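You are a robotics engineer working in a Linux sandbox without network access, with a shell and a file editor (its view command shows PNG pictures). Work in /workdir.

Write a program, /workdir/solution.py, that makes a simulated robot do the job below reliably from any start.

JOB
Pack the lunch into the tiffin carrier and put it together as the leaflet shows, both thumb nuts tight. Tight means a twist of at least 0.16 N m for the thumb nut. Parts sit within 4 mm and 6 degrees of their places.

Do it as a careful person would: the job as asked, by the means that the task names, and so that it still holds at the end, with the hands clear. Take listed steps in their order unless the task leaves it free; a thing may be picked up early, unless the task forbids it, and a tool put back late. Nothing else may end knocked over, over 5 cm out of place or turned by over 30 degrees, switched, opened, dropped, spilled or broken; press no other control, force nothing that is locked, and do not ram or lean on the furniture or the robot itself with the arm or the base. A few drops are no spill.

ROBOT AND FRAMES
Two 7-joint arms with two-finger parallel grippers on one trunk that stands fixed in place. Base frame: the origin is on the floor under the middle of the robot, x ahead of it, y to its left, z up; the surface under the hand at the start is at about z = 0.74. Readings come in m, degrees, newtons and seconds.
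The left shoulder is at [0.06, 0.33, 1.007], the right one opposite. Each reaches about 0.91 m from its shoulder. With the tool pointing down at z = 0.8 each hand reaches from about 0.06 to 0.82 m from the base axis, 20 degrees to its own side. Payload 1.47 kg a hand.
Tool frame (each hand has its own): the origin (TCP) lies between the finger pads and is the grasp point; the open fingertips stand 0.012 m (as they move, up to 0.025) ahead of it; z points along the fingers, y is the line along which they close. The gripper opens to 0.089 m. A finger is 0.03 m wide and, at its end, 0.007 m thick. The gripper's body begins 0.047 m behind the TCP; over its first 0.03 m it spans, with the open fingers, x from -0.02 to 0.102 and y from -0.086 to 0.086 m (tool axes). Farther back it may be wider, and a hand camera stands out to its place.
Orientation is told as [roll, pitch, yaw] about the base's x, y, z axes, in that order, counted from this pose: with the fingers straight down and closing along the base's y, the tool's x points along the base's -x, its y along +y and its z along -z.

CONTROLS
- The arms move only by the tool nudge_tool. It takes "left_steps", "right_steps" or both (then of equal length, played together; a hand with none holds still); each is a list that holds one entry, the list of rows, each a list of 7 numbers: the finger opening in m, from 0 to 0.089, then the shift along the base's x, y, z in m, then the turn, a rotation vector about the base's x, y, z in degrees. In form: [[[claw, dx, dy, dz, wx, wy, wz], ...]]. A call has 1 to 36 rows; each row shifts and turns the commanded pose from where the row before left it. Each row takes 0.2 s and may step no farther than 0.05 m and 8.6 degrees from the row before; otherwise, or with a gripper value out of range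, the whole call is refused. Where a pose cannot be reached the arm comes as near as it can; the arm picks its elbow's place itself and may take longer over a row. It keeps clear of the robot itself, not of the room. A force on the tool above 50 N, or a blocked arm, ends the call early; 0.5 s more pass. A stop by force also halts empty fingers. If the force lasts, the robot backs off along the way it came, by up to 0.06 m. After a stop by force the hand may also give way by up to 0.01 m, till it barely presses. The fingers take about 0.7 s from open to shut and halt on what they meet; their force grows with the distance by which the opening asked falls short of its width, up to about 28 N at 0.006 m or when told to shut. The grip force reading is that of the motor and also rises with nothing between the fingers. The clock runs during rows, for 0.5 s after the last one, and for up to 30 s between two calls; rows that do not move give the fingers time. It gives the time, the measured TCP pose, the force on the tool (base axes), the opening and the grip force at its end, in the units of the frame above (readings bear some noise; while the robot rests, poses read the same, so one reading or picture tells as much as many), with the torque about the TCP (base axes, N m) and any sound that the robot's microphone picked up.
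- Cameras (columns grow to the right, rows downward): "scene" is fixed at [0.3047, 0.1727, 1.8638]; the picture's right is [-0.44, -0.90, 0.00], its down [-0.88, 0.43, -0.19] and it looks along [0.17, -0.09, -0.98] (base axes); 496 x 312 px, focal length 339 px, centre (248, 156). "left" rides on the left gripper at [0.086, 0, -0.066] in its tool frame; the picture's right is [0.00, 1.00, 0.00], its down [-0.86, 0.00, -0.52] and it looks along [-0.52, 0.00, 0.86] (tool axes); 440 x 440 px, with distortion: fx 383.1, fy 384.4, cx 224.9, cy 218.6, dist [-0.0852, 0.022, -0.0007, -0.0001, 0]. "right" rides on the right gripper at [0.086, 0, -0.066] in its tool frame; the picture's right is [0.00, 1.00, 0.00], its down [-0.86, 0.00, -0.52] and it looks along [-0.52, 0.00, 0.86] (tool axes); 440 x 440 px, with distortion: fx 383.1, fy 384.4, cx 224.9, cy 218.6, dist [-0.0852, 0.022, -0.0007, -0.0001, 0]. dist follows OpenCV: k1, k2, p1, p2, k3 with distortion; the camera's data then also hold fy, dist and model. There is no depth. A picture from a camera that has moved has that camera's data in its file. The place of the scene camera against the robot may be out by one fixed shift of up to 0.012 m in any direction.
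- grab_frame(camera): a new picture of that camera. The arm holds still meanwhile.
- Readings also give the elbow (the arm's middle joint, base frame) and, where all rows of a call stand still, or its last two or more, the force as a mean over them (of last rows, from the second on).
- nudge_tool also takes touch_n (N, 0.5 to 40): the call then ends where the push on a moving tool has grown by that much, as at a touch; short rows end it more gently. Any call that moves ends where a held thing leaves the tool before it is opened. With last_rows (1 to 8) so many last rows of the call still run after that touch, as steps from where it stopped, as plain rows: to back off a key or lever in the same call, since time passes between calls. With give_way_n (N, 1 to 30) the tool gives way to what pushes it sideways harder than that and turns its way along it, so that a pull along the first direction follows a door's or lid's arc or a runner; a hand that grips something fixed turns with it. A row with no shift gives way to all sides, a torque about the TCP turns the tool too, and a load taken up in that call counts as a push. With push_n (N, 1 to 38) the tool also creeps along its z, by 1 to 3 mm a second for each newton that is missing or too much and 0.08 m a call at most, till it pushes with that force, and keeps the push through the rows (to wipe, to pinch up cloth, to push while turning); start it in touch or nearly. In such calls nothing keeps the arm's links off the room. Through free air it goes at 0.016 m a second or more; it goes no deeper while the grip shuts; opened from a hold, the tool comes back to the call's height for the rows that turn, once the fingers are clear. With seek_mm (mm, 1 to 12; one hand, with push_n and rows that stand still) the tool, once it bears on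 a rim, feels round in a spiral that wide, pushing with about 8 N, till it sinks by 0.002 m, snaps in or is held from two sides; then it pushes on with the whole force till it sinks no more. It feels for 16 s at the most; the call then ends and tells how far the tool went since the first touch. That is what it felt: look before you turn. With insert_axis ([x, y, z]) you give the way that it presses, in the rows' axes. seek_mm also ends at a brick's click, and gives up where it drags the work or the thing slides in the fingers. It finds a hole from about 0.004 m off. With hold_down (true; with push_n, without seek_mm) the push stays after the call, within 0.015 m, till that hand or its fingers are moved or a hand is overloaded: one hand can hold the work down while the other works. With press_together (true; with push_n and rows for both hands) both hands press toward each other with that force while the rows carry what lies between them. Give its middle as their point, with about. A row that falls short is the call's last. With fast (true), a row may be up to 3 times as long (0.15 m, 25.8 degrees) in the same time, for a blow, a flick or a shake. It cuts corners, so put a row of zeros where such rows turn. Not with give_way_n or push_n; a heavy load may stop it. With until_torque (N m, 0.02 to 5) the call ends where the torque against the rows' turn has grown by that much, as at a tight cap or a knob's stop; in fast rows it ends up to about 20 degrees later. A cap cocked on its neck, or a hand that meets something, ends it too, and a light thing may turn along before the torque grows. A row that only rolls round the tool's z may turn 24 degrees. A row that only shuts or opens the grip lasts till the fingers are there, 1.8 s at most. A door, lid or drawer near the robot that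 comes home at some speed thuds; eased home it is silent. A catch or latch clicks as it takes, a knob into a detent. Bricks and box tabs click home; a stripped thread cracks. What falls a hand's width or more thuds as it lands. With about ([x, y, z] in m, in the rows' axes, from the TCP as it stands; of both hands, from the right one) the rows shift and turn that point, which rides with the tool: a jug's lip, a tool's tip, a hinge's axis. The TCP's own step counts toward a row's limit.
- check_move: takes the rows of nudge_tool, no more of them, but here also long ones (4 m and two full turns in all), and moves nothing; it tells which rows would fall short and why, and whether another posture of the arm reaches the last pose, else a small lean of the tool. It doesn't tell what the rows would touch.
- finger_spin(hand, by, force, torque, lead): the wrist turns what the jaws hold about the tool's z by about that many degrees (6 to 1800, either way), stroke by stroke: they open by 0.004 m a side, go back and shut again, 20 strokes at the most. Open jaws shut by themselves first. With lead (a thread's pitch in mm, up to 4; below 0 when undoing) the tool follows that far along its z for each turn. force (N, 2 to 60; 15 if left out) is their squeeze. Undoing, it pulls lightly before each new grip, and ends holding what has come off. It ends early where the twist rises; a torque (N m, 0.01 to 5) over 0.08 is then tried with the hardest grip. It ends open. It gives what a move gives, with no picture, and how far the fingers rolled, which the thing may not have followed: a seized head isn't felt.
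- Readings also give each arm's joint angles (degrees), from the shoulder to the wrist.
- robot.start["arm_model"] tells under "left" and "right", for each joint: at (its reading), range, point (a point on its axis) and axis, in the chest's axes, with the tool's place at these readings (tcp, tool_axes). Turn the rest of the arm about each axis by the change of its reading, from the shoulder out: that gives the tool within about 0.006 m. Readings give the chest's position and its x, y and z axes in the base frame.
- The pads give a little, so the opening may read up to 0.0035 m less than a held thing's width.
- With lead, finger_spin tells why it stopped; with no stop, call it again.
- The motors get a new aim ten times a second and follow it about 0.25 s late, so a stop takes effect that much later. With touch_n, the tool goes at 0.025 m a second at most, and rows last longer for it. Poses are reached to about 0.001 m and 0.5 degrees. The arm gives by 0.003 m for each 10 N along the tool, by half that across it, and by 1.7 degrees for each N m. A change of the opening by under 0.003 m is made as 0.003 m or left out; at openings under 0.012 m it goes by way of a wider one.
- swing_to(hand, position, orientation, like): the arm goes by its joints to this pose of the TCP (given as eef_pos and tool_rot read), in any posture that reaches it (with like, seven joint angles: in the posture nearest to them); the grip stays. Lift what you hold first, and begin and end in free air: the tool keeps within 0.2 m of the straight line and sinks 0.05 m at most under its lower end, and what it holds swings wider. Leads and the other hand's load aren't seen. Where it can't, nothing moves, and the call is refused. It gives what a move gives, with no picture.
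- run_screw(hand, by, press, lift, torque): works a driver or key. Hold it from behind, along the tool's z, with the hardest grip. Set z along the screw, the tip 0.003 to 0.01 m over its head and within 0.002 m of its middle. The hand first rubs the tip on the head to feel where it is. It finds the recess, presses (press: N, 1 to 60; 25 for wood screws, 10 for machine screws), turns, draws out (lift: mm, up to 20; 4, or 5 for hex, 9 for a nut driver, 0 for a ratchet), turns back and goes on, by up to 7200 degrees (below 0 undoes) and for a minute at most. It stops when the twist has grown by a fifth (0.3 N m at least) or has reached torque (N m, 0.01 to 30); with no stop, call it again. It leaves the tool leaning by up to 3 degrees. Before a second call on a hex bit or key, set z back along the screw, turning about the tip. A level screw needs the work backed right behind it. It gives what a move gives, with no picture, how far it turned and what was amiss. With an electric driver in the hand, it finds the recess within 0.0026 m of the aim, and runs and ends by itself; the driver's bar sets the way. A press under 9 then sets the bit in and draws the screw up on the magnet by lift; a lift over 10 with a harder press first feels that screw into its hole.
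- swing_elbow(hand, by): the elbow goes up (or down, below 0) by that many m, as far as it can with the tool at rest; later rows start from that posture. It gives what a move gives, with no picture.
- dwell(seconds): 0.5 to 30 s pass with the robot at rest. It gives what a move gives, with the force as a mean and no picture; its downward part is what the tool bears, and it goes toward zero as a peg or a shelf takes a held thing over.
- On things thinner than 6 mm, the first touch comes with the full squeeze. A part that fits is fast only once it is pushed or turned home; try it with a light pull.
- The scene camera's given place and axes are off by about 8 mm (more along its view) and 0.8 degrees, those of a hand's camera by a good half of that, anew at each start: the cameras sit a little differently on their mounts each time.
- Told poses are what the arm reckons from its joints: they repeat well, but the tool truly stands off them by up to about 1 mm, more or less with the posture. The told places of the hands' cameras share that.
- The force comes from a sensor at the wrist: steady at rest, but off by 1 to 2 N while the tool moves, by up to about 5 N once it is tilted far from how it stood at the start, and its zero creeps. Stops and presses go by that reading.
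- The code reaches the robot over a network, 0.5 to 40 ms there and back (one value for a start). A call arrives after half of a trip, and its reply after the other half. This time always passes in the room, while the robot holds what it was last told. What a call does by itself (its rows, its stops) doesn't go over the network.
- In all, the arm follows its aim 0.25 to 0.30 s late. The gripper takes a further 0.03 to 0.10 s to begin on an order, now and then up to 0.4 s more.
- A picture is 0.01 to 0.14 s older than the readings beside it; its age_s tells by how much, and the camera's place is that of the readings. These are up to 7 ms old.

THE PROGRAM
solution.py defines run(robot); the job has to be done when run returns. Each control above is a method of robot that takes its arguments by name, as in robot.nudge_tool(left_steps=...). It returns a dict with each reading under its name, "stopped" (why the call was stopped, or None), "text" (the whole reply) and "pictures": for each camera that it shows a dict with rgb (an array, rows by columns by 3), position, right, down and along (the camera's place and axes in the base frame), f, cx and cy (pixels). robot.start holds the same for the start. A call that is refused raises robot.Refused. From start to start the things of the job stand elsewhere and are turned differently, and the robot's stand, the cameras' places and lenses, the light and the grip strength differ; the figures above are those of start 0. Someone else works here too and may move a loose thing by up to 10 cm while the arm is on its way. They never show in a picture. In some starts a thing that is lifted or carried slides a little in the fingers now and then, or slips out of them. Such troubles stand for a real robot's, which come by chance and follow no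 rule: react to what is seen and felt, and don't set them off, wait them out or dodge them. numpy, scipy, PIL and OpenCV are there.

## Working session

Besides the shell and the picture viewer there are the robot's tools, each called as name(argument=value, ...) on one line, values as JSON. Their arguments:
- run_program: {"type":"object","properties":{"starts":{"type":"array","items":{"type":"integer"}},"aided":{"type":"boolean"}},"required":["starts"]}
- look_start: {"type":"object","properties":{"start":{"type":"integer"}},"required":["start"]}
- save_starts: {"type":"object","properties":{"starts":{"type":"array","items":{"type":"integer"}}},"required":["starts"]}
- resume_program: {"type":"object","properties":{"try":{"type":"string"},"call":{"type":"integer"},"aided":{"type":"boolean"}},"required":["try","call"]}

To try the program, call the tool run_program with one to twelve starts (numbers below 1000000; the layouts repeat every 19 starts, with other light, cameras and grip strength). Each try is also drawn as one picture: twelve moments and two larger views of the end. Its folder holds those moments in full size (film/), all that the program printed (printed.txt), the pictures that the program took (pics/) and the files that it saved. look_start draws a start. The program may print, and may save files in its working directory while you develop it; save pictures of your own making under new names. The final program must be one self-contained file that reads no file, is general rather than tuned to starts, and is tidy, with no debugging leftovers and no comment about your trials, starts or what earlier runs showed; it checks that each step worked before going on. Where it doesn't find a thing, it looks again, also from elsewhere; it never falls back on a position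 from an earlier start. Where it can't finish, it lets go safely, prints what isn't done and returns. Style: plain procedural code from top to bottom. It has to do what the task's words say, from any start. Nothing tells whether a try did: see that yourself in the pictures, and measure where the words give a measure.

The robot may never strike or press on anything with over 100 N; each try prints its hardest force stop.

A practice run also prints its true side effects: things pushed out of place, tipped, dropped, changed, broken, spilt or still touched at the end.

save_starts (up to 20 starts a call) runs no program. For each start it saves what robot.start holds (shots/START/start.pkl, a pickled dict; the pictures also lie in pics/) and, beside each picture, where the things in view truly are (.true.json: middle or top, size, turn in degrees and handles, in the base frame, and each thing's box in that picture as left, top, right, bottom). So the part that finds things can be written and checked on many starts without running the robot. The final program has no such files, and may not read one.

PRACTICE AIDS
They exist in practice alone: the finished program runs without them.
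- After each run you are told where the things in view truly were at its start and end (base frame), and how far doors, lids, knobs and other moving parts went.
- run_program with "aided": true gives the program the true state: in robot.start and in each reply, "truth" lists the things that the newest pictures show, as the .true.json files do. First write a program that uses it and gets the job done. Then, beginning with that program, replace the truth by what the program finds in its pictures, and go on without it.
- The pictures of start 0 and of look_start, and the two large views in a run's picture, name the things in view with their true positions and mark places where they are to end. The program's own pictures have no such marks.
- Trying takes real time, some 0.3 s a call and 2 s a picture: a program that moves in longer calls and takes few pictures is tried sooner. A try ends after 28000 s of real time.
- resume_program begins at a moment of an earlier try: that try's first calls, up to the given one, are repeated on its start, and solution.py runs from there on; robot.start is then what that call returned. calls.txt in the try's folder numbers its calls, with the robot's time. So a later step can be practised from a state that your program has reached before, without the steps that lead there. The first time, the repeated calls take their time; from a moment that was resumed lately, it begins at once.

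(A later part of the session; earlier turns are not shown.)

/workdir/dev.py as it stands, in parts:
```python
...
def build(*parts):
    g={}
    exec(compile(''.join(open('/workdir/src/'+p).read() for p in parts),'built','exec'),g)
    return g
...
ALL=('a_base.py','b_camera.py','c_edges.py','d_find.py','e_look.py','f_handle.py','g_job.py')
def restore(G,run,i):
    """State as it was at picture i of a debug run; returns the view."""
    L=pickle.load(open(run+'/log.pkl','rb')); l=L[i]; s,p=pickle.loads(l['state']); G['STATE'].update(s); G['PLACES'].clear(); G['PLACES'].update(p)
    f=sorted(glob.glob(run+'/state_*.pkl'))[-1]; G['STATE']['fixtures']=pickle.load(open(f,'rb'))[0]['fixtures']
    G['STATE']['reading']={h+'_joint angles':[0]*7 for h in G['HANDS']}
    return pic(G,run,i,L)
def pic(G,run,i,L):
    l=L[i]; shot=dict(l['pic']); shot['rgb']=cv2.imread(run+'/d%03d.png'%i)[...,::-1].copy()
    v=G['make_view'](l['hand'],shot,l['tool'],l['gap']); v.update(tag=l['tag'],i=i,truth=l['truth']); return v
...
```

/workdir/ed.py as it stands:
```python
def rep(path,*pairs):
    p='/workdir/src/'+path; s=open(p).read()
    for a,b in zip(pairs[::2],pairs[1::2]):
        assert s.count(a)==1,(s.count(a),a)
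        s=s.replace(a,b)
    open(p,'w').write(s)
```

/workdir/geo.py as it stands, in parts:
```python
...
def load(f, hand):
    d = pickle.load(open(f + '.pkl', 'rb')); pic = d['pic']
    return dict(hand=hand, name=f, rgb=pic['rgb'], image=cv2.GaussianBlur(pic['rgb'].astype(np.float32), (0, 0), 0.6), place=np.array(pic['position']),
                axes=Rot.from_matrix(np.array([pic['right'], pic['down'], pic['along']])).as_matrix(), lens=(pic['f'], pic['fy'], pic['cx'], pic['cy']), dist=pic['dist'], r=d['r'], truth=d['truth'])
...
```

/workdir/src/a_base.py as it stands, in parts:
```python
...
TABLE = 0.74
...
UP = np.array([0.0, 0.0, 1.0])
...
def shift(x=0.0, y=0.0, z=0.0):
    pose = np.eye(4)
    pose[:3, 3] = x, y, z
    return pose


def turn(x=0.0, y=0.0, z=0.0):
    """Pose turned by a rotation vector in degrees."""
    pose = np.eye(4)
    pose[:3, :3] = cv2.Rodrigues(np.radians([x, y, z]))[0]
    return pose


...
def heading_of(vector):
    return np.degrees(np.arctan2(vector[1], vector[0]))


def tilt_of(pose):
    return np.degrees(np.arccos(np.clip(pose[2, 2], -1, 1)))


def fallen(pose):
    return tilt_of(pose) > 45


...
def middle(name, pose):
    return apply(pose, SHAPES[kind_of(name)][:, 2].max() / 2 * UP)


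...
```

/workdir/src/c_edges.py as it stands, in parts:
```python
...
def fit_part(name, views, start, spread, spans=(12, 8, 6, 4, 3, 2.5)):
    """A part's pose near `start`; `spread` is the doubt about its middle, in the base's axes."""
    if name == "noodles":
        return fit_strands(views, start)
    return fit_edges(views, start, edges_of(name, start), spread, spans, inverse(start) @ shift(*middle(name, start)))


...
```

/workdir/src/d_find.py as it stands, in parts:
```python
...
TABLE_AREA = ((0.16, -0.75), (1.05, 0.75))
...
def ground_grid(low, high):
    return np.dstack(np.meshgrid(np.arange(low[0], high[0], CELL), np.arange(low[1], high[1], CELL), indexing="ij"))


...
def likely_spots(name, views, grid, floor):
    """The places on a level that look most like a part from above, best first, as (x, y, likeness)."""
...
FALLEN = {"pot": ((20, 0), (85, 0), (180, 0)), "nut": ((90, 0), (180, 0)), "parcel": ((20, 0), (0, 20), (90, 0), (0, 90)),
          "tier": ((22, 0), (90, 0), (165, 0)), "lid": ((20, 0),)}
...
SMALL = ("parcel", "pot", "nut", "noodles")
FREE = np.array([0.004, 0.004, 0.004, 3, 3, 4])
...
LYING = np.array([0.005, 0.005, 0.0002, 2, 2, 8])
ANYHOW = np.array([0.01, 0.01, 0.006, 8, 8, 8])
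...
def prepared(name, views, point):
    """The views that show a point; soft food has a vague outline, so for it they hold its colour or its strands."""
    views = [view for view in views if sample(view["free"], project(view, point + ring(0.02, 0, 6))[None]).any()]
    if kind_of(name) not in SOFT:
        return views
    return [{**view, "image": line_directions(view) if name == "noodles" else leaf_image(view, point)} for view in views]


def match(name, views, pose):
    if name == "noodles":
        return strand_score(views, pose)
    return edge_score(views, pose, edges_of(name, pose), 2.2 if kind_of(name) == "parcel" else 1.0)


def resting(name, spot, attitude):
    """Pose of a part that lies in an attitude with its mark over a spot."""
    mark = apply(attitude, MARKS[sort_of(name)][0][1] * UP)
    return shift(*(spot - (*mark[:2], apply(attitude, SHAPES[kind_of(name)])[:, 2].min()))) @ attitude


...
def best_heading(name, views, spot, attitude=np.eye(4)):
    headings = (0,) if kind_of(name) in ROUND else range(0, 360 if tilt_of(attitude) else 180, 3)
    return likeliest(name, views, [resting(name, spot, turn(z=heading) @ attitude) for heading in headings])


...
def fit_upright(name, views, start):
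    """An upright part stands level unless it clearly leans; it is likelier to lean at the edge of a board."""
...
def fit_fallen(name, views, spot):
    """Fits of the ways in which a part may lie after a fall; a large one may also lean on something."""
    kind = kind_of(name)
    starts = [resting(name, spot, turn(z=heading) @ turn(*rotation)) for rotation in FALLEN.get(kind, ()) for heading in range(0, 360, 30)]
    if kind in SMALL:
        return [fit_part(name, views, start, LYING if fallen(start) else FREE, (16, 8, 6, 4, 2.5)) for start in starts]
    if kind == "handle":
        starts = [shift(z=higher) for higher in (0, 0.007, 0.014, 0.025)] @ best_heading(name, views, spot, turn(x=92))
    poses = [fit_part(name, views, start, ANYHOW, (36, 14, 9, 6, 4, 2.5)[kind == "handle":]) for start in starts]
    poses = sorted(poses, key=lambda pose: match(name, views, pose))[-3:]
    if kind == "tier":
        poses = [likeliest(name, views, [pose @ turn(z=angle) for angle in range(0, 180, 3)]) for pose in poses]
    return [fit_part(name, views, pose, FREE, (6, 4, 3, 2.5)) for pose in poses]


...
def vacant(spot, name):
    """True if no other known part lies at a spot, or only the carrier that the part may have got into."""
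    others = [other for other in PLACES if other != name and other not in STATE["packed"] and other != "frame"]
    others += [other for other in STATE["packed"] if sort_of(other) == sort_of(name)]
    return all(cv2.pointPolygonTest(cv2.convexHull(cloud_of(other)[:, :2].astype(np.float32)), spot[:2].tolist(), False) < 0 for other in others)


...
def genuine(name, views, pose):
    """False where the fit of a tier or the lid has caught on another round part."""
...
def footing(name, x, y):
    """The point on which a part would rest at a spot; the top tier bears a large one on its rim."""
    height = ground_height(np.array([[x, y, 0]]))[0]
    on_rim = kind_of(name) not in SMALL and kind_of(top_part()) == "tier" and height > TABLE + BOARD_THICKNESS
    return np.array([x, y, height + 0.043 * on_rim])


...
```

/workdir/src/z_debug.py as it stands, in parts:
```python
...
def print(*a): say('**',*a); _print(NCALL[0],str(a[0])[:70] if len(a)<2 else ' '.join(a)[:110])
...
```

```bash
cd /workdir && cat src/g_job.py
```

```text
# ---------------------------------------------------------------- putting parts in

HOPS = [(0, 0, 0)] + [hop for size in (1, 2) for hop in (
    *[(*point[:2], 0) for point in ring(0.0012 * size, 0, 6)], (0, 0.0006 * size, 0.45 * size), (0, -0.0006 * size, 0.45 * size),
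    (0, 0.0006 * size, -0.45 * size), (0, -0.0006 * size, -0.45 * size))]
HOLE_HEIGHT = {"tier": 0.036, "handle": 0.0, "nut": 0.0}
SIDEWAYS = {"parcel": 0.0285, "pot": 0.028, "nut": ROD_OFFSET}
PARCEL_ROLL = shift(z=0.0165) @ turn(x=7) @ shift(z=-0.014)  # lets the camera's strut pass the rod
SNUG, TIGHT, FIRM = 0.06, 0.18, 0.23  # N m
NUT_GRIP_HEIGHT = 0.029
NUT_FLIP = shift(z=0.0184) @ turn(x=180)  # turns a nut over and leaves its wheel in place


def seats(name):
    """The free places for a part, in the frame's axes."""
    kind = kind_of(name)
    taken = [seat[:3, 3] for other, seat in STATE["packed"].items() if kind_of(other) == kind and kind in SIDEWAYS]
    places = [turn(z=angle) @ shift(SIDEWAYS.get(kind, 0.0), 0, SEATS[name]) for angle in (0, 180)]
    places = [place for place in places if all(length(place[:3, 3] - spot) > 0.03 for spot in taken)]
    return [place @ turn(z=angle) for place in places for angle in (range(0, 360, 30) if kind in ("lid", "nut") else (0,))]


def best_seat(hold):
    """The place that the hand serves most easily with this grip, or None."""
    options = []
    for seat in seats(hold["name"]):
        pose = PLACES["frame"] @ seat @ hold["grip"]
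        if reachable(hold["hand"], pose) and reachable(hold["hand"], shift(z=max(0.0, carry_height(hold) - pose[2, 3])) @ pose):
            options.append((abs(posture(hold["hand"], pose)[0][6]) + 300 * length((pose[:3, 3] - PLACES[hold["name"]][:3, 3])[:2]), seat))
    return min(options, key=lambda option: option[0])[1] if options else None


def plan(name, hands, keep_clear=None):
    """A way to take a part and where to bring it: to its seat if one grip serves for that, else to a free spot."""
    options = holds(name, hands)
    for hold in options if keep_clear is None else ():
        seat = best_seat(hold) if hold["use"] == "fit" else None
        if seat is not None:
            return hold, seat, None
    for hold in options[:12]:
        rest = free_rest(hold, np.vstack([PLACES["frame"][:3, 3], *([] if keep_clear is None else [keep_clear])]))
        if rest is not None:
            return hold, None, rest
    return None


def look_and_plan(name, keep_clear=None):
    """Plans from the near views of the hand that is to take a part; returns the plan and the views."""
    rough = plan(name, HANDS, keep_clear)
    if not rough and keep_clear is None:
        clear_round(name)
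        rough = plan(name, HANDS)
    first = rough[0]["hand"] if rough else HANDS[int(PLACES[name][1, 3] < 0.05)]
    for hand in (first, other(first)):
        if keep_clear is None:
            measure_carrier(hand)
        views = look_at(hand, name)
        way = plan(name, (hand,), keep_clear)
        if way:
            return *way, views
    raise Setback(f"there is no way to take the {name}")


def carrier_seen(hold, view):
    """How well the carrier shows at its place, beside the held part."""
    hidden = outline_mask(view, apply(view["tool"] @ inverse(hold["grip"]), SHAPES[kind_of(hold["name"])]))
    views = [{**view, "free": view["free"] & (hidden == 0)}]
    return max(edge_score(views, pose, edges_of("frame", pose), 2.0)
               for pose in (PLACES["frame"], fit_part("frame", views, PLACES["frame"], LEVEL / 5, (7, 4))))


def aimed_at_rod(view, goal):
    """A nut's goal moved onto the end of its rod as a near view shows it."""
    start, spread = shift(*goal[:2, 3], PLACES["frame"][2, 3]), np.array([0.002, 0.002, 0.0002, 0, 0, 0])
    pose = fit_edges([view], start, stacked(ROD_END, SLEEVE), spread, (6, 4))
    pose = fit_edges([view], pose, ROD_END, spread / 3, (3, 2.5, 2))
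    return shift(*(pose - start)[:2, 3]) @ goal if edge_score([view], pose, ROD_END, 1.0) > 0.4 else goal


def upside_down(hold, view):
    """True if a held nut shows its collar on top."""
    pose = view["tool"] @ inverse(hold["grip"])
    upright, overturned = (match("nut", [view], fit_part("nut", [view], start, FREE / 4, (6, 4, 3))) for start in (pose, pose @ NUT_FLIP))
    return overturned > upright


def bring_over(hold, goal):
    """Carries a part to above its place and checks there how it is held and where the carrier stands; returns the goal."""
    pose = goal @ hold["grip"]
    travel(hold["hand"], shift(z=max(0.0, carry_height(hold) - pose[2, 3])) @ pose, carry_height(hold))
    view = measure_hold(hold)
    if carrier_seen(hold, view) < 0.45:
        raise Setback("the carrier has moved")
    if kind_of(hold["name"]) != "nut":
        return goal
    if upside_down(hold, view):
        raise Setback(f"the {hold['name']} is upside down")
    return aimed_at_rod(view, goal)


def thread_on(hold, goal):
    """Brings the holes of a part onto the rods, trying round about if it stands on their tips."""
    hand = hold["hand"]
    entry = shift(z=ROD_TOP - SEATS[hold["name"]] - HOLE_HEIGHT[kind_of(hold["name"])] + 0.005)
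    for x, y, angle in [hop for hop in HOPS if not hop[2] or kind_of(hold["name"]) != "nut"]:
        settle(hand, entry @ goal @ shift(x, y) @ turn(z=angle) @ hold["grip"])
        if lower(hand, 0.0105) < 0.002:
            return
        move(hand, shift(z=0.007) @ tool_pose(hand))
        measure_hold(hold)
    raise Setback(f"the {hold['name']} does not go onto the rods")


def height_left(hold, goal):
    return tool_pose(hold["hand"])[2, 3] - (goal @ hold["grip"])[2, 3]


def slide_home(hold, goal):
    """Lowers a part onto its seat; where it catches on the way, the hand gives way to the side."""
    hand = hold["hand"]
    for x, y, _ in HOPS[:7]:
        move(hand, shift(x / 2, y / 2) @ tool_pose(hand))
        lower(hand, height_left(hold, goal) + 0.003, 5)
        if height_left(hold, goal) > 0.0015:
            measure_hold(hold)
        if height_left(hold, goal) < 0.0025:
            return
        move(hand, shift(-x / 2, -y / 2, 0.002) @ tool_pose(hand))
    raise Setback(f"the {hold['name']} does not go down onto its seat")


def lay_in(hold, goal):
    """Lays food or the lid in from above."""
    name, hand = hold["name"], hold["hand"]
    settle(hand, shift(z=max(0.02, 0.95 - (goal @ hold["grip"])[2, 3])) @ goal @ hold["grip"])
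    if name == "lid":
        slide_home(hold, goal)
    elif lower(hand, height_left(hold, goal) + 0.002 * (kind_of(name) == "pot")) > 0.014:
        raise Setback(f"the {name} does not go into its tier")


def run_down(hand):
    """Spins the nut between the fingers until it is snug."""
    for _ in range(5):
        stopped = command("finger_spin", hand=hand, by=1800, lead=1.0, torque=SNUG, force=15)
        STATE["opening"][hand] = gap(hand)
        if stopped:
            break
    if "torque asked for" not in str(stopped):
        raise Setback(f"the nut did not come snug: {stopped}")


def leave_nut(hand):
    set_opening(hand, 0.034)
    move(hand, shift(z=0.03) @ tool_pose(hand), step=0.01)
    rise(hand)
    set_opening(hand, IDLE_OPENING)


def screw_on(hold, goal):
    """Runs a nut down to its seat. The first one is eased off again, since alone it would lever the stack up."""
    hand = hold["hand"]
    lower(hand, height_left(hold, goal) - 0.003, 2.5)
    set_opening(hand, 0.03)
    STATE["hold"] = None
    nut = tool_pose(hand) @ inverse(hold["grip"])
    settle(hand, tool(nut[:3, 3] + NUT_GRIP_HEIGHT * UP, heading_of(tool_pose(hand)[:3, 0])))
    run_down(hand)
    if hold["name"] == "nut 1":
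        set_opening(hand, 0.0)
        move(hand, tool_pose(hand) @ turn(z=-70))
    leave_nut(hand)


def fit_packed(name, views):
    """The pose that the pictures show for a packed part, and how well it fits."""
    views = prepared(name, views, middle(name, PLACES[name]))
    starts = [shift(z=higher) @ PLACES[name] for higher in ((0, 0.007) if kind_of(name) == "nut" else (0,))]
    poses = [fit_part(name, views, start, LEVEL if kind_of(name) in SOFT else FREE, (8, 6, 4, 3, 2.5)) for start in starts]
    return max(((pose, match(name, views, pose)) for pose in poses), key=lambda fit: fit[1])


def sits(name, views):
    pose, score = fit_packed(name, views)
    miss = inverse(PLACES[name]) @ pose
    turned = 0 if kind_of(name) in ROUND else abs(heading_of(miss[:3, 0]))
    weights = (1, 1, 0.3 if kind_of(name) == "nut" and miss[2, 3] > 0 else 1.6)  # a high nut is run down when it is tightened
    placed = length(miss[:3, 3] * weights) < 0.004 and max(turned, tilt_of(miss)) < (6 if kind_of(name) in SMALL else 2.5)
    return score > 0.35 and placed and genuine(name, views, pose)


def confirm(name, seat, hand):
    """Checks in new pictures whether a part sits at its place, and if so notes it as packed."""
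    loose, STATE["packed"][name] = PLACES[name], seat
    try:
        if sits(name, measure_carrier(hand)):
            return True
    except Setback as setback:
        print(f"No view of the {name} at its place: {setback}.")
    del STATE["packed"][name]
    PLACES[name] = loose
    return False


def install(name):
    """Brings a part to its place in the carrier, by way of a free spot if it needs another grip."""
    if name in STATE["brought"] and confirm(name, *STATE["brought"][name]):
        return
    if not STATE["packed"]:
        stand_frame()
    for _ in range(8):
        hold, seat, rest, views = look_and_plan(name)
        if not take(hold, views):
            continue
        if seat is None:
            put_down(hold, rest)
            continue
        STATE["brought"][name] = seat, hold["hand"]
        goal = bring_over(hold, PLACES["frame"] @ seat @ (PARCEL_ROLL if kind_of(name) == "parcel" else np.eye(4)))
        if kind_of(name) in HOLE_HEIGHT:
            thread_on(hold, goal)
        if kind_of(name) == "nut":
            screw_on(hold, goal)
        else:
            (slide_home if kind_of(name) in HOLE_HEIGHT else lay_in)(hold, goal)
            let_go(hold, goal)
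        if not confirm(name, seat, hold["hand"]):
            raise Setback(f"the {name} does not sit at its place")
        return
    raise Setback(f"the {name} could not be taken in a useful way")


def turning_grip(name):
    """The hand and the heading with which a nut on its rod is turned most easily."""
    options = []
    for hand, heading in itertools.product(HANDS, range(0, 360, 15)):
        pose = tool(PLACES[name][:3, 3] + NUT_GRIP_HEIGHT * UP, heading)
        if reachable(hand, pose) and reachable(hand, shift(z=0.05) @ pose):
            joints, span = posture(hand, pose)
            options.append((abs(joints[6]) / 900 + span, hand, heading))
    if not options:
        raise Setback(f"the {name} is out of reach")
    return min(options)[1:]


def twist(hand):
    return STATE["reading"][hand + "_moment"][2]


def stroke(hand):
    """Turns the nut between the open fingers on in short steps; returns the greatest twist that it withstood at rest."""
    start, zero, twists = tool_pose(hand), twist(hand), [0.0]
    set_opening(hand, 0.0)
    while len(twists) <= 20 and twists[-1] < FIRM:
        play(hand, [np.r_[0, 0, 0, 0, 0, -2.5], np.zeros(6), np.zeros(6)])
        twists.append(twist(hand) - zero)
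    set_opening(hand, 0.034)
    settle(hand, start)
    return max(twists)


def tighten(name):
    hand, heading = turning_grip(name)
    pose, score = fit_packed(name, measure_carrier(hand))
    if score < 0.35:
        raise Setback(f"the {name} is not on its rod")
    lowest = PLACES[name][2, 3] + NUT_GRIP_HEIGHT
    grasp = tool((*pose[:2, 3], max(lowest, pose[2, 3] + NUT_GRIP_HEIGHT - 0.001)), heading)
    travel(hand, shift(z=0.03) @ grasp)
    set_opening(hand, 0.036)
    reach_for(name, hand, grasp, 0.003)
    settle(hand, grasp)
    for _ in range(8):
        withstood = stroke(hand)
        if withstood >= TIGHT and tool_pose(hand)[2, 3] < lowest + 0.003:
            leave_nut(hand)
            return
        if withstood < SNUG:
            run_down(hand)
            settle(hand, tool(tool_pose(hand)[:3, 3], heading))
    raise Setback(f"the {name} does not come tight on its seat")


# ---------------------------------------------------------------- making room

def workable(pose):
    """True if both hands can serve a carrier that stands at this pose."""
    return all(reachable(hand, tool(apply(pose, np.array([side * ROD_OFFSET, 0, 0.26])), heading_of(side * pose[:3, 0])))
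               and reachable(hand, tool(pose[:3, 3] + 0.29 * UP, heading_of(pose[:3, 0]) + 90 * side + 90))
               for hand in HANDS for side in (1, -1))


def stands_level(pose):
    foot = apply(pose, SHAPES["frame"][:64])
    margin = 0.0 if pose is PLACES["frame"] else 0.008
    return tilt_of(pose) < 1 and np.ptp(np.r_[table_height(foot, margin), table_height(foot[:48], -0.02)]) == 0


def in_the_way(spot):
    return [name for name in SEATS if distance_to(spot[None], cloud_of(name))[0] < (0.09 if kind_of(name) in ("tier", "lid") else 0.11)]


def work_place():
    """Where the carrier is best put together: within the reach of both hands, with as little as may be to move for it."""
    options = []
    poses = [PLACES["frame"]] + [shift(*spot) @ turn(z=90 + np.clip(350 * spot[1], -35, 35)) for spot in level_spots(0.07)]
    for pose in poses:
        reach = max(length((pose[:3, 3] - SHOULDER[hand])[:2]) for hand in HANDS)
        if reach < 0.68 and stands_level(pose):
            moves = sum(1 if kind_of(name) in SMALL else 2.5 for name in in_the_way(pose[:3, 3]))
            options.append((moves + (pose is not PLACES["frame"]) + 20 * max(0, reach - 0.57) + 9 * (not workable(pose)), pose))
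    return min(options, key=lambda option: option[0])[1]


def set_aside(name, spot):
    for _ in range(5):
        if name not in in_the_way(spot):
            return
        hold, _, rest, views = look_and_plan(name, spot)
        if take(hold, views):
            put_down(hold, rest)
    raise Setback(f"the {name} is still in the way")


def clear_round(name):
    """Sets aside the nearest loose part beside a part that can be taken."""
    own, spot = cloud_of(name), middle(name, PLACES[name])
    near = sorted((distance_to(cloud_of(other), own).min(), other) for other in SEATS if other != name and other not in STATE["packed"])
    for distance, neighbour in near:
        if distance < 0.06 and plan(neighbour, HANDS, spot):
            hold, _, rest, views = look_and_plan(neighbour, spot)
            if take(hold, views):
                put_down(hold, rest)
            return


def frame_move(goal):
    """A grip on a rod with which the frame can be brought to a pose, and that pose (or the same turned about)."""
    cloud = obstacles("frame")
    options = [(hold["cost"] + effort(hold["hand"], end @ hold["grip"], 0.024, cloud), hold, end)
               for hold in holds("frame", HANDS) for end in (goal, goal @ turn(z=180))]
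    cost, hold, end = min(options, key=lambda option: option[0], default=(np.inf, None, None))
    if cost == np.inf:
        raise Setback("there is no way to move the frame")
    return hold, end


def stand_frame():
    """Stands the frame where both hands can work on it, with room round it."""
    goal = work_place()
    moving = goal is not PLACES["frame"]
    for name in in_the_way(goal[:3, 3]):
        set_aside(name, goal[:3, 3])
    if moving:
        views = look_at(frame_move(goal)[0]["hand"], "frame")
        hold, end = frame_move(goal)
        if not take(hold, views):
            raise Setback("the frame has moved")
        put_down(hold, end)


# ---------------------------------------------------------------- the job

def free_hands():
    """Sets down what is held, and lifts both hands clear."""
    hold = STATE.get("hold")
    if hold:
        rest = free_rest(hold, PLACES["frame"][None, :3, 3]) if hold["name"] != "frame" else None
        try:
            put_down(hold, hold["part"] if rest is None else rest)
        except Setback:
            STATE["hold"] = None
            lower(hold["hand"], (tool_pose(hold["hand"]) @ inverse(hold["grip"]))[2, 3] - TABLE)
    STATE["hold"] = None
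    for hand in HANDS:
        set_opening(hand, min(IDLE_OPENING, max(gap(hand) + 0.006, 0.015)))
        rise(hand)
        set_opening(hand, IDLE_OPENING)


def take_stock():
    views = survey()
    map_table(views)
    if STATE["packed"]:
        find_carrier(views, TABLE_AREA)
    find_loose_parts(views)


def persist(step, *arguments):
    """Does a step; after a setback it frees the hands, looks round and tries again."""
    for attempt in range(8):
        try:
            if attempt:
                free_hands()
            if attempt and step is not explore:
                take_stock()
            return step(*arguments)
        except Setback as setback:
            print(f"Setback: {setback}.")
    raise Setback(f"gave up after {attempt + 1} attempts")


def run(robot):
    STATE.update(robot=robot, reading=robot.start, hold=None)
    for hand in HANDS:
        set_opening(hand, IDLE_OPENING)
    try:
        persist(explore)
        for name in SEATS:
            persist(install, name)
        for name in ("nut 1", "nut 2") * 2:
            persist(tighten, name)
        print("The carrier is packed and both nuts are tight.")
    except Setback as setback:
        print(f"Not done ({setback}):", ", ".join([name for name in SEATS if name not in STATE["packed"]] + ["tightening the nuts"]))
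    try:
        free_hands()
        for hand in HANDS:
            park(hand)
    except Setback as setback:
        print(f"The hands are not parked: {setback}.")
```

```bash
cd /workdir && cat src/z_debug.py src/z_drops.py; cat resume.py lg.sh dev.py ed.py; cat /tmp/pre.py; cat t36.py t40.py
```

```text
# ======== debug wrapper (development only)
import pickle, time, traceback
NAMES={'tiffin frame':'frame','green tier':'green tier','yellow tier':'yellow tier','pink tier':'pink tier','sticky rice parcel':'parcel','dressing pot':'red pot','peanut pot':'blue pot','noodle salad helping':'noodles','tiffin lid':'lid','carrying handle':'handle','thumb nut':'nut'}
LOG=[]; TAG=['']; NCALL=[0]
_print=print; OUT=open('dbg.txt','w')
def say(*a): _print('%4d %4.0fs'%(NCALL[0],STATE['reading']['time_s']),*a,file=OUT,flush=True)
def print(*a): say('**',*a); _print(NCALL[0],str(a[0])[:70] if len(a)<2 else ' '.join(a)[:110])
def versus(name,pose):
    ts=[t for l in LOG[-3:][::-1] for t in l['truth'] or [] if NAMES.get(t['name'])==sort_of(name)]
    if not ts: return 'at %s y%.0f t%.0f'%(middle(name,pose).round(3),heading_of(pose[:3,0]),tilt_of(pose))
    c=middle(name,pose); t=min(ts,key=lambda t:round(length(c-t['centre']),2))
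    return 'at %s err %s y%.1f t%.0f/%d'%(c.round(3),((c-t['centre'])*1000).round(1),0 if kind_of(name) in ROUND else (heading_of(pose[:3,0])-t['yaw']+90)%180-90,tilt_of(pose),t['tilt'])
_command=command
def command(name,**a):
    NCALL[0]+=1; before=STATE['reading']
    try: s=_command(name,**a)
    except Setback as e:
        if 'refused' in str(e): NCALL[0]-=1; say('  refused',name,a)
        raise
    if s and not ('touch_n' in a and 'changed by as' in s): say('  stop',name,s[:150])
    if s and 'blocked' in s:
        for r in (before,STATE['reading']): say('   ',*[r[h+k] for h in HANDS if h in s for k in('_joint angles','_elbow','_eef_pos','_tool_rot')])
        say('   ',str(a)[:300])
    if name=='finger_spin': h=a['hand']; say('  spin',a['torque'],STATE['reading'].get('fingers rolled'),STATE['reading'].get('strokes'),STATE['reading'][h+'_eef_pos'],STATE['reading'][h+'_moment'],STATE['reading'][h+'_ft_force'])
    return s
def take_picture(hand):
    play(hand,[np.zeros(6)]); NCALL[0]+=1
    r=STATE['robot'].grab_frame(camera=hand); pic=dict(r['pictures'][hand]); view=make_view(hand,pic,tool_pose(hand),gap(hand))
    cv2.imwrite('d%03d.png'%len(LOG),pic.pop('rgb')[...,::-1])
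    LOG.append(dict(tag=TAG[0],hand=hand,pic=pic,tool=tool_pose(hand),gap=gap(hand),truth=r.get('truth'),call=NCALL[0],state=pickle.dumps(({k:v for k,v in STATE.items() if k not in('robot','reading','fixtures')},PLACES))))
    return view
def wrap(fname,after=None,tag=None):
    f=globals()[fname]
    def g(*a,**k):
        old=TAG[0]
        if tag: TAG[0]=tag(*a)
        try: r=f(*a,**k)
        finally: TAG[0]=old
        if after: after(r,*a)
        return r
    globals()[fname]=g
def keep(label):
    pickle.dump(({k:v for k,v in STATE.items() if k not in('robot','reading')},PLACES),open('state_%04d.pkl'%NCALL[0],'wb')); pickle.dump(LOG,open('log.pkl','wb')); say('==',label)
def stock(r,*a):
    for n,p in PLACES.items():
        if n in STATE['packed']: continue
        ts=[t for l in LOG[-40:] for t in l['truth'] or [] if NAMES.get(t['name'])==sort_of(n)]
        if ts:
            t=min(ts,key=lambda t:length(middle(n,p)-t['centre'])); e=middle(n,p)-t['centre']
            if length(e)>0.003 or abs(tilt_of(p)-t['tilt'])>5: say('  survey',n,(e*1000).round(),round(tilt_of(p)),t['tilt'])
    say('  wall %.3f'%STATE['wall'],'missing',[n for n in SEARCH_ORDER if n not in PLACES])
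wrap('survey',tag=lambda *a:'survey'); wrap('calibrate',tag=lambda *a:'cal')
wrap('fit_mount',lambda r,h,*a:say('mount',h,(STATE['mount'][h]*np.r_[[1000]*3,[1]*5]).round(2),'%.2f'%r))
wrap('find_loose_parts',stock)
wrap('look_at',lambda r,h,n:say('look',h,n,versus(n,PLACES[n])),lambda h,n:'look '+n)
wrap('measure_carrier',lambda r,h:say('carrier',h,len(LOG),PLACES['frame'][:3,3].round(4),'%.2f'%heading_of(PLACES['frame'][:3,0]),'m%.2f/%.2f'%(match('frame',r,PLACES['frame']),edge_score(r,PLACES['frame'],carrier_edges((),.11),1.)),versus('frame',PLACES['frame']).split('err')[-1]),lambda h:'carrier')
wrap('take',lambda r,hold,v:say('take',hold['hand'],hold['name'],hold['use'],r,'c%.2f'%hold['cost'],versus(hold['name'],hold['part']),'gap',gap(hold['hand']),STATE['reading'][hold['hand']+'_grip_force']),lambda hold,v:'hover '+hold['name'])
_measure_hold=measure_hold
def measure_hold(hold):
    TAG[0]='held '+hold['name']; g=hold['grip']; r=_measure_hold(hold); d=inverse(g)@hold['grip']; p=LOG[-1]['tool']@inverse(hold['grip']); dp=inverse(LOG[-1]['tool']@inverse(g))@p
    say('held',len(LOG)-1,'moved',(dp[:3,3]*1000).round(1),Rotation.from_matrix(dp[:3,:3]).as_rotvec(degrees=True).round(1),'m%.2f'%edge_score([r],p,HELD_EDGES.get(kind_of(hold['name']),RIM),1.),versus(hold['name'],p).split('err')[-1]); return r
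_edge_score=edge_score
def edge_score(*a): STATE['dbg']=_edge_score(*a); return STATE['dbg']
wrap('lower',lambda r,h,d,*a:say('  lower %.1f left %.1f'%(d*1000,r*1000),'z',STATE['reading'][h+'_eef_pos'][2],STATE['reading'][h+'_ft_force'],STATE['reading'][h+'_moment']))
_check_hold=check_hold
def check_hold(hold):
    try: _check_hold(hold)
    except Setback: say('  gap',gap(hold['hand']),STATE['reading'][hold['hand']+'_grip_force'],'asked',STATE['opening'][hold['hand']]); raise
_still=still_there
def still_there(n,V):
    r=_still(n,V); p=fit_part(n,V,PLACES[n],FREE/4,(8,6,4,3)) if V else PLACES[n]; v=versus(n,PLACES[n])
    say('  near',n,r,len(LOG)-1,'m%.2f'%(match(n,V,p) if V else -1),'d%.1f'%(1e3*length(middle(n,p)-middle(n,PLACES[n])))); return r
def nut_angles(hand):
    take_picture(hand); T={t['name']+str(round(t['centre'][1],1)):t for t in LOG[-1]['truth'] or [] if t['name'] in('thumb nut','carrying handle')}
    f=[t['yaw'] for t in T.values() if 'handle' in t['name']]
    return [round((t['yaw']-f[0])%360) for t in sorted(T.values(),key=lambda t:t['centre'][1]) if 'nut' in t['name']]+f if f else ''
wrap('stroke',lambda r,h:say('  stroke',h,'%.2f'%r,nut_angles(h)))
wrap('carrier_seen',lambda r,h,v:say('  seen %.2f'%r))
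wrap('aimed_at_rod',lambda r,v,g:say('  rod',((r-g)[:2,3]*1e3).round(1),'m%.2f'%STATE['dbg']))
wrap('put_down',lambda r,hold,g:say('put',hold['name'],g[:3,3].round(3)))
_confirm=confirm; _fit_packed=fit_packed
def fit_packed(*a): STATE['dbgp'],STATE['dbg']=_fit_packed(*a); return STATE['dbgp'],STATE['dbg']
STATE['dbgp']=np.eye(4)
def confirm(n,s,h):
    try: return _confirm(n,s,h)
    finally: m=inverse(PLACES['frame']@s)@STATE['dbgp']; say('confirm',n,'m%.2f'%STATE['dbg'],'fit',(m[:3,3]*1e3).round(1),'%.0f t%.0f'%(heading_of(m[:3,0]),tilt_of(m)),'seat',versus(n,PLACES['frame']@s).split('err')[-1])
_persist=persist
def persist(step,*a):
    if RESUME and (step.__name__=='explore' or step.__name__=='install' and a[0] in STATE['packed']) and step.__name__ not in RESUME[1:]: return
    keep(step.__name__+str(a)); return _persist(step,*a)
RESUME=PRELUDE=None
_run=run
def run(robot):
    t0=time.time()
    if RESUME:
        s,p=pickle.loads(RESUME[0]); STATE.update(s); PLACES.update(p)
    try:
        if PRELUDE: STATE.update(robot=robot,reading=robot.start,hold=None); STATE['opening']={h:gap(h) for h in HANDS}; PRELUDE()
        _run(robot)
    except Exception: say(traceback.format_exc()); _print(traceback.format_exc()[-120:])
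    finally: keep('end %.0f s real, %.0f s cpu'%(time.time()-t0,time.process_time()))

# ======== practice: drop some parts on purpose
_take=take; DROPS={}
def take(hold,views):
    if not DROPS:
        rng=np.random.default_rng(int(STATE['robot'].start['left_eef_pos'][0]*1e4))
        for n in ['handle','nut 1']+list(rng.choice(['parcel 1','parcel 2'],1))+list(rng.choice(['red pot','blue pot','nut 2','lid','pink tier','noodles'],2,replace=False)):
            DROPS[str(n)]=(0,0) if n in('lid','pink tier','noodles') else [(60,0),(0,60)][n=='handle' or rng.random()<.4]
    r=_take(hold,views); n,h=hold['name'],hold['hand']
    if r and DROPS.get(n):
        lean,roll=DROPS[n]; DROPS[n]=None; p=hold['part'][:3,3]
        if lean or roll: travel(h,tool((p[0],p[1],0.87),heading_of(p-SHOULDER[h]),lean*.75)@turn(x=roll*.75))
        else: move(h,shift(z=0.15)@hold['part']@hold['grip'])
        set_opening(h,0.089); say('DROP',n,lean,roll); check_hold(hold)
    return r
"""python resume.py RUN CALL [prelude code] [steps...]: builds solution.py with the debug wrapper and a saved state."""
import sys,subprocess,base64,zlib
run,call=sys.argv[1],int(sys.argv[2]); pre=sys.argv[3] if len(sys.argv)>3 else ''
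b=open('/workdir/runs/%s/state_%04d.pkl'%(run,call),'rb').read()
open('/tmp/z_resume.py','w').write('import base64,zlib\nRESUME=(zlib.decompress(base64.b64decode(%r)),*%r)\n'%(base64.b64encode(zlib.compress(b)).decode(),sys.argv[4:])+('def PRELUDE():\n    '+pre+'\n' if pre else ''))
subprocess.run(['/workdir/mk.sh','src/z_debug.py','/tmp/z_resume.py'])
#!/bin/bash
# lg.sh RUN FROM TO : compact log between two calls
awk -v a=$2 -v b=$3 '$1>=a && $1<=b' /workdir/runs/$1/dbg.txt | grep -v " carrier \| seen \|  wall\|== inst" | sed -E 's/^ *([0-9]+) +[0-9]+s +/\1 /; s/ +/ /g; s/\[ /[/g; s/stopped in //; s/; the commanded.*//; s/ \[[-0-9., ]*\] \[[-0-9., ]*\]$//' | cut -c1-140
import pickle,glob,sys,os,time
def build(*parts):
    g={}
    exec(compile(''.join(open('/workdir/src/'+p).read() for p in parts),'built','exec'),g)
    return g
import numpy as np, cv2
RUNS=sorted(glob.glob('/workdir/runs/014_*'))+sorted(glob.glob('/workdir/runs/013_*'))
NAMES={'tiffin frame':'frame','green tier':'green tier','yellow tier':'yellow tier','pink tier':'pink tier','sticky rice parcel':'parcel','dressing pot':'red pot','peanut pot':'blue pot','noodle salad helping':'noodles','tiffin lid':'lid','carrying handle':'handle','thumb nut':'nut'}
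def load_run(G,run,want=None):
    L=pickle.load(open(run+'/log.pkl','rb')); V=[]; T={}
    for i,l in enumerate(L):
        for t in l['truth'] or []:
            if 'size' in t:
                n=NAMES.get(t['name'],t['name'])
                if not any(k[0]==n and np.linalg.norm(np.subtract(k[1],t['centre']))<0.01 for k in T): T[(n,tuple(t['centre']))]=t
        if want and not any(l['tag'].startswith(w) for w in want): continue
        shot=dict(l['pic']); shot['rgb']=cv2.imread(run+'/d%03d.png'%i)[...,::-1].copy()
        v=G['make_view'](l['hand'],shot,l['tool'],l['gap']); v['tag']=l['tag']; v['i']=i; v['truth']=l['truth']; V.append(v)
    truth=[dict(t,name=k[0],pose=G['shift'](t['centre'][0],t['centre'][1],t['centre'][2]-t['size'][2]/2)@G['turn'](z=t['yaw'])) for k,t in T.items()]
    return V,truth
def grid(ims,cols,name,sc=1):
    ims=[cv2.resize(i,None,fx=sc,fy=sc,interpolation=cv2.INTER_AREA if sc<1 else cv2.INTER_CUBIC) if sc!=1 else i for i in ims]
    h=max(i.shape[0] for i in ims); w=max(i.shape[1] for i in ims); W=np.zeros((-(-len(ims)//cols)*h,cols*w,3),np.uint8)
    for k,i in enumerate(ims): W[k//cols*h:k//cols*h+i.shape[0],k%cols*w:k%cols*w+i.shape[1]]=i
    cv2.imwrite('/workdir/v/'+name+'.png',W[...,::-1])
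def crop(G,v,c,half,size=110,pts=None,label=None,img=None):
    uv=G['project'](v,np.array([c]))[0]; d=np.linalg.norm(v['camera'][:3,3]-c); r=half*384/d; k=size/2/r
    M=np.array([[k,0,size/2-k*uv[0]],[0,k,size/2-k*uv[1]]]); im=cv2.warpAffine(v['rgb'] if img is None else img,M,(size,size),flags=cv2.INTER_CUBIC)
    if pts is not None:
        for p in G['project'](v,pts)*k+M[:,2]:
            if 0<=p[0]<size-.5 and 0<=p[1]<size-.5: im[int(p[1]+.5),int(p[0]+.5)]=(255,0,255)
    if label: cv2.putText(im,label,(2,10),0,0.35,(0,255,255),1)
    return im
def setup(G,run,want):
    S=G['STATE']; S['mount']=pickle.load(open('/workdir/mounts.pkl','rb'))[run]; V,T=load_run(G,run,want)
    for h in G['HANDS']:
        S['gains'][h]=np.ones(3); G['balance_colours'](h,[v for v in V if v['hand']==h and v['tag']=='survey'])
    S['boards']=[(t['pose'],np.array(t['size'][:2])) for t in T if 'board' in t['name']]
    return V,T
def err(G,n,P,t):
    d=(G['middle'](n,P)-t['centre'])*1000; y=(G['heading_of'](P[:3,0])-t['yaw']+90)%180-90 if G['kind_of'](n) not in G['ROUND'] else 0
    return '%.0f,%.0f,%.0f y%.0f t%.0f%s'%(*d,y,G['tilt_of'](P),'/%d'%t['tilt'] if t['tilt'] else '')
ALL=('a_base.py','b_camera.py','c_edges.py','d_find.py','e_look.py','f_handle.py','g_job.py')
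def restore(G,run,i):
    """State as it was at picture i of a debug run; returns the view."""
    L=pickle.load(open(run+'/log.pkl','rb')); l=L[i]; s,p=pickle.loads(l['state']); G['STATE'].update(s); G['PLACES'].clear(); G['PLACES'].update(p)
    f=sorted(glob.glob(run+'/state_*.pkl'))[-1]; G['STATE']['fixtures']=pickle.load(open(f,'rb'))[0]['fixtures']
    G['STATE']['reading']={h+'_joint angles':[0]*7 for h in G['HANDS']}
    return pic(G,run,i,L)
def pic(G,run,i,L):
    l=L[i]; shot=dict(l['pic']); shot['rgb']=cv2.imread(run+'/d%03d.png'%i)[...,::-1].copy()
    v=G['make_view'](l['hand'],shot,l['tool'],l['gap']); v.update(tag=l['tag'],i=i,truth=l['truth']); return v
def overlay(G,v,pose,edges,sc=2,col=(255,0,255),im=None):
    im=cv2.resize(v['rgb'],None,fx=sc,fy=sc,interpolation=cv2.INTER_CUBIC) if im is None else im
    for p in G['visible_edges'](v,pose,edges)[1]: cv2.circle(im,tuple(np.round((p+.5)*sc-.5).astype(int).tolist()),1,col,-1)
    return im
def rep(path,*pairs):
    p='/workdir/src/'+path; s=open(p).read()
    for a,b in zip(pairs[::2],pairs[1::2]):
        assert s.count(a)==1,(s.count(a),a)
        s=s.replace(a,b)
    open(p,'w').write(s)
def overturn(n,far):
    h='left'; look_at(h,n)
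    o=[(effort(h,g,.034,obstacles(n)),k,g,P) for k,(P,g) in enumerate((P,tool(apply(P,np.array([.082,0,.056])),heading_of(P[:3,0])+b)) for P in (PLACES[n],PLACES[n]@turn(z=180)) for b in (180,) if P[0,0]<0)]
    _,_,g,P=min(o); u=P[:3,0]
    travel(h,shift(z=.05)@g); set_opening(h,.034); settle(h,g); set_opening(h,.02); set_opening(h,0)
    move(h,shift(z=.17)@g,step=.008); assert gap(h)>.01
    e=tool((.60,.43,.93),0,60) if g[:3,0]@u<0 else tool((.60,.43,.93),180,-60); say(reachable(h,e))
    move(h,shift(z=.25)@g); swing(h,shift(z=.1)@e); move(h,e); lower(h,.07)
    set_opening(h,.04); rise(h); set_opening(h,.089); say('OVERTURNED')
def topple():
    n='handle'; views=look_at('right',n); hold=holds(n,['right'])[0]; take(hold,views); h=hold['hand']; STATE['hold']=None
    move(h,shift(z=.03)@hold['part']@hold['grip']); move(h,shift(z=.008)@hold['part']@turn(x=20)@hold['grip']); set_opening(h,.089); rise(h)
def upright(n):
    for _ in range(5):
        hold,seat,rest,views=look_and_plan(n)
        if not fallen(PLACES[n]): return
        if take(hold,views): put_down(hold,rest)
def PRELUDE():
    overturn('green tier',136); take_stock(); keep('over'); say(versus('green tier',PLACES['green tier'])); persist(upright,'green tier')
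    topple(); take_stock(); persist(upright,'handle')
def _run(robot): pass
"""t36.py RUN name i0-i1 ...: locate a part in the given pictures."""
from dev import *
G=build(*ALL); globals().update({k:v for k,v in G.items() if k not in('grid',)}); run='/workdir/runs/'+sys.argv[1]; n=sys.argv[2]
L=pickle.load(open(run+'/log.pkl','rb')); ims=[]
for r in sys.argv[3:]:
    a,b=map(int,r.split('-')); restore(G,run,b); V=[pic(G,run,i,L) for i in range(a,b+1)]; t=time.time()
    c=middle(n,PLACES[n]) if n in PLACES else None
    ok=locate(n,V,TABLE_AREA) if b-a>3 else locate(n,V,area_round(c,.14),footing(n,*c[:2])[2])
    P=PLACES[n]; c=middle(n,P); W=prepared(n,V,c); ts=[(t['centre'],t['yaw'],t['tilt']) for v in V for t in v['truth'] or [] if NAMES.get(t['name'])==sort_of(n)]
    print(r,V[0]['tag'],ok,c.round(4),'y%.0f t%.0f m%.2f'%(heading_of(P[:3,0]),tilt_of(P),match(n,W,P)),min(ts,key=lambda t:length(c-t[0]),default=''),'%.1fs'%(time.time()-t))
    ims+=[crop(G,v,c,0.1 if kind_of(n) not in SMALL else .05,300,img=overlay(G,v,P,edges_of(n,P),1),label=str(v['i'])) for v in W[:2]]
grid(ims,6,'a')
from dev import *
G=build(*ALL); globals().update({k:v for k,v in G.items() if k not in('grid',)}); run='/workdir/runs/040_start51'; n='green tier'
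L=pickle.load(open(run+'/log.pkl','rb')); restore(G,run,2)
V=prepared(n,[pic(G,run,i,L) for i in range(2,15)],np.array([.44,.41,.76])); print([v['i'] for v in V])
sp=footing(n,.44,.41)
P=[fit_upright(n,V,best_heading(n,V,sp))]+fit_fallen(n,V,sp)
T=shift(.437,.409,.767)@turn(z=-3)@turn(y=-14)@shift(z=-.026); P.append(fit_part(n,V,T,FREE))
for p in P: print(middle(n,p).round(3),round(heading_of(p[:3,0])),round(tilt_of(p)),round(match(n,V,p),2),[round(float(match(n,[v],p)),2) for v in V],genuine(n,V,p))
grid([overlay(G,v,P[-1],EDGES['tier'],1) for v in V],5,'a',.7)
```

```bash
cd /workdir && cat > t41.py <<'EOF'
from dev import *
G=build(*ALL); globals().update({k:v for k,v in G.items() if k not in('grid',)}); run='/workdir/runs/040_start51'; n='green tier'
L=pickle.load(open(run+'/log.pkl','rb')); restore(G,run,14)
V=[pic(G,run,i,L) for i in range(2,15)]
sp=likely_spots(n,V,ground_grid(*TABLE_AREA),TABLE+.005); print(sp[:5].round(3),[vacant(s,n) for s in sp[:5]])
for x,y,l in sp[:2]:
    f=footing(n,x,y); W=prepared(n,V,f+.01*UP)
    P=[fit_upright(n,W,best_heading(n,W,f))]+fit_fallen(n,W,f)
    for p in P: print(f.round(3),middle(n,p).round(3),round(heading_of(p[:3,0])),round(tilt_of(p)),round(match(n,W,p),2),genuine(n,W,p))
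EOF
python t41.py; nproc; cat t_reg.py t_sur.py
```

```text
[[0.442 0.408 1.346]
 [0.566 0.232 0.854]
 [0.762 0.256 0.775]
 [0.36  0.354 0.317]
 [0.392 0.488 0.308]] [True, False, False, True, True]
[0.442 0.408 0.74 ] [0.438 0.417 0.76 ] 3 8 0.27 True
[0.442 0.408 0.74 ] [0.435 0.41  0.77 ] 1 164 0.47 True
[0.442 0.408 0.74 ] [0.435 0.41  0.77 ] -8 164 0.47 True
[0.442 0.408 0.74 ] [0.435 0.41  0.77 ] 1 164 0.49 True
[0.566 0.232 0.75 ] [0.568 0.231 0.776] 0 0 0.9 False
[0.566 0.232 0.75 ] [0.568 0.231 0.777] -180 0 0.91 False
[0.566 0.232 0.75 ] [0.568 0.231 0.777] 0 0 0.91 False
[0.566 0.232 0.75 ] [0.568 0.231 0.777] -180 0 0.91 False
2
"""Regression of near looks against the truth: python t_reg.py [name filter] [srcdir]"""
from dev import *
import dev
flt=sys.argv[1] if len(sys.argv)>1 else ''
G={}; d=sys.argv[2] if len(sys.argv)>2 else 'src'; exec(''.join(open(d+'/'+p).read() for p in ALL[:5]),G); globals().update({k:v for k,v in G.items() if not k.startswith('__') and k not in('grid',)})
R={}
for run in sorted(glob.glob('runs/01[67]_*')+glob.glob('runs/02[3-9]_*')+glob.glob('runs/0[3-9]?_*')):
    if not os.path.exists(run+'/log.pkl'): continue
    L=pickle.load(open(run+'/log.pkl','rb')); seen=[]
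    for i,l in enumerate(L):
        if not l['truth'] or not l['tag'].startswith('look '+flt) and not (l['tag'].startswith('look') and flt in l['tag']) or (i+1<len(L) and L[i+1]['tag']==l['tag']): continue
        n=l['tag'][5:]; idx=[j for j in (i-2,i-1,i) if L[j]['tag']==l['tag']][-3 if n=='frame' else -2:]
        s,p=pickle.loads(l['state']); STATE.update(s); PLACES.clear(); PLACES.update(p); c=middle(n,p[n])
        T=[t for j in idx for t in L[j]['truth'] if NAMES.get(t['name'])==sort_of(n)]
        if not T: continue
        t=min(T,key=lambda t:length(c-t['centre'])); key=(n,tuple(t['centre']))
        if length(c-t['centre'])>.05 or seen.count(key)>=2: continue
        seen.append(key); V=[pic(G,run,j,L) for j in idx]
        ok=locate(n,V,area_round(c,.14),footing(n,*c[:2])[2]); P=PLACES[n]; e=(middle(n,P)-t['centre'])*1e3
        y=0 if kind_of(n) in ROUND or t['tilt']>45 else (heading_of(P[:3,0])-t['yaw']+90)%180-90
        m=match(n,prepared(n,V,c),P); dt=abs(tilt_of(P)-t['tilt'])
        if kind_of(n)=='parcel': dt=min(dt,abs(180-tilt_of(P)-t['tilt']))
        R.setdefault(kind_of(n),[]).append((length(e[:2]),abs(y),m))
        if not ok or length(e)>3 or abs(y)>4 or dt>8: print(run[5:],i,n,ok,e.round(1),'y%.0f t%.0f/%d m%.2f'%(y,tilt_of(P),t['tilt'],m),flush=True)
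for k,r in R.items(): r=np.array(r); print(k,len(r),'xy',np.percentile(r[:,0],[50,95]).round(1),'yaw',np.percentile(r[:,1],[50,95]).round(1),'m',np.percentile(r[:,2],[0,5,50]).round(2))
"""Regression of surveys against the truth: python t_sur.py PART NPARTS [glob]"""
from dev import *
G=build(*ALL[:5]); globals().update({k:v for k,v in G.items() if not k.startswith('__') and k not in('grid',)}); G['look_closer']=lambda *a:False
jobs=[]
for run in sorted(sum([glob.glob('runs/'+g) for g in (sys.argv[3:] or ['01[67]_*','023_*'])],[])):
    if not os.path.exists(run+'/log.pkl'): continue
    L=pickle.load(open(run+'/log.pkl','rb')); starts=[i for i,l in enumerate(L) if l['tag']=='survey' and (i==0 or L[i-1]['tag']!='survey') and i+14<len(L)]
    jobs+=[(run,L,i) for i in (starts[:1] if not run.startswith('runs/023') else starts[:5])]
for run,L,i in jobs[int(sys.argv[1])::int(sys.argv[2])]:
    j=next(k for k in range(i+13,len(L)) if L[k]['tag'] not in('cal','survey')); s,p=pickle.loads(L[j]['state']); STATE.update(s); PLACES.clear(); PLACES.update({k:v for k,v in p.items() if k in s['packed'] or k=='frame' and s['packed']})
    V=[pic(G,run,k,L) for k in range(i,i+13)]; T=[t for v in V for t in v['truth']]; find_loose_parts(V); o=[]
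    for n in SEARCH_ORDER:
        if n in s['packed'] or n=='frame' and s['packed']: continue
        if n not in PLACES: o.append(n+' missing'); continue
        c=middle(n,PLACES[n]); t=min([t for t in T if NAMES.get(t['name'])==sort_of(n)] or [None],key=lambda t:t and length(c-t['centre']))
        if t is None: o.append(n+' phantom'); continue
        y=0 if kind_of(n) in ROUND or t['tilt']>45 else (heading_of(PLACES[n][:3,0])-t['yaw']+90)%180-90
        if length(c-t['centre'])>.005 or abs(y)>6 or abs(tilt_of(PLACES[n])-t['tilt'])>12: o.append('%s %s y%.0f t%.0f/%d'%(n,((c-t['centre'])*1e3).round(),y,tilt_of(PLACES[n]),t['tilt']))
    print(run[5:],i,*o,flush=True)
```

```bash
cd /workdir && python - <<'EOF'
from ed import rep
rep('d_find.py','''    starts = [resting(name, spot, turn(z=heading) @ turn(*rotation)) for rotation in FALLEN.get(kind, ()) for heading in range(0, 360, 30)]
    if kind in SMALL:
        return [fit_part(name, views, start, LYING if fallen(start) else FREE, (16, 8, 6, 4, 2.5)) for start in starts]
    if kind == "handle":
        starts = [shift(z=higher) for higher in (0, 0.007, 0.014, 0.025)] @ best_heading(name, views, spot, turn(x=92))
    poses = [fit_part(name, views, start, ANYHOW, (36, 14, 9, 6, 4, 2.5)[kind == "handle":]) for start in starts]
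    poses = sorted(poses, key=lambda pose: match(name, views, pose))[-3:]
''','''    ways = [[resting(name, spot, turn(z=heading) @ turn(*rotation)) for heading in range(0, 360, 30)] for rotation in FALLEN.get(kind, ())]
    if kind in SMALL:
        return [fit_part(name, views, start, LYING if fallen(start) else FREE, (16, 8, 6, 4, 2.5)) for starts in ways for start in starts]
    if kind == "handle":
        ways = [[shift(z=higher) for higher in (0, 0.007, 0.014, 0.025)] @ best_heading(name, views, spot, turn(x=92))]
    poses = []
    for starts in ways:
        fits = [fit_part(name, views, start, ANYHOW, (36, 14, 9, 6, 4, 2.5)[kind == "handle":]) for start in starts]
        poses += sorted(fits, key=lambda pose: match(name, views, pose))[-2:]
''')
EOF
python t41.py; python t36.py 040_start51 "green tier" 2-14
```

```text
[[0.442 0.408 1.346]
 [0.566 0.232 0.854]
 [0.762 0.256 0.775]
 [0.36  0.354 0.317]
 [0.392 0.488 0.308]] [True, False, False, True, True]
[0.442 0.408 0.74 ] [0.438 0.417 0.76 ] 3 8 0.27 True
[0.442 0.408 0.74 ] [0.437 0.41  0.768] -3 14 0.68 True
[0.442 0.408 0.74 ] [0.436 0.411 0.771] -3 11 0.6 True
[0.442 0.408 0.74 ] [0.466 0.387 0.813] -126 94 0.25 True
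[0.442 0.408 0.74 ] [0.455 0.409 0.777] -90 90 0.22 True
[0.442 0.408 0.74 ] [0.435 0.41  0.77 ] -8 164 0.47 True
[0.442 0.408 0.74 ] [0.435 0.41  0.77 ] 1 164 0.49 True
[0.566 0.232 0.75 ] [0.568 0.231 0.776] 0 0 0.9 False
[0.566 0.232 0.75 ] [0.568 0.231 0.777] 0 0 0.91 False
[0.566 0.232 0.75 ] [0.568 0.231 0.777] -180 0 0.91 False
[0.566 0.232 0.75 ] [0.566 0.216 0.778] 180 84 0.24 False
[0.566 0.232 0.75 ] [0.594 0.252 0.827] 90 91 0.24 False
[0.566 0.232 0.75 ] [0.568 0.231 0.781] -175 180 0.63 False
[0.566 0.232 0.75 ] [0.568 0.231 0.78 ] -174 180 0.63 False
2-14 survey True [0.4372 0.4096 0.7681] y-3 t14 m0.67 ([0.437, 0.409, 0.767], -3.0, 14) 8.9s
```

```bash
cd /workdir && python resume.py 032_start51 123; cat /tmp/pre.py >> solution.py; (python t_reg.py > /tmp/reg.txt 2>&1 &) ; echo started
```

```text
1996 solution.py
started
```

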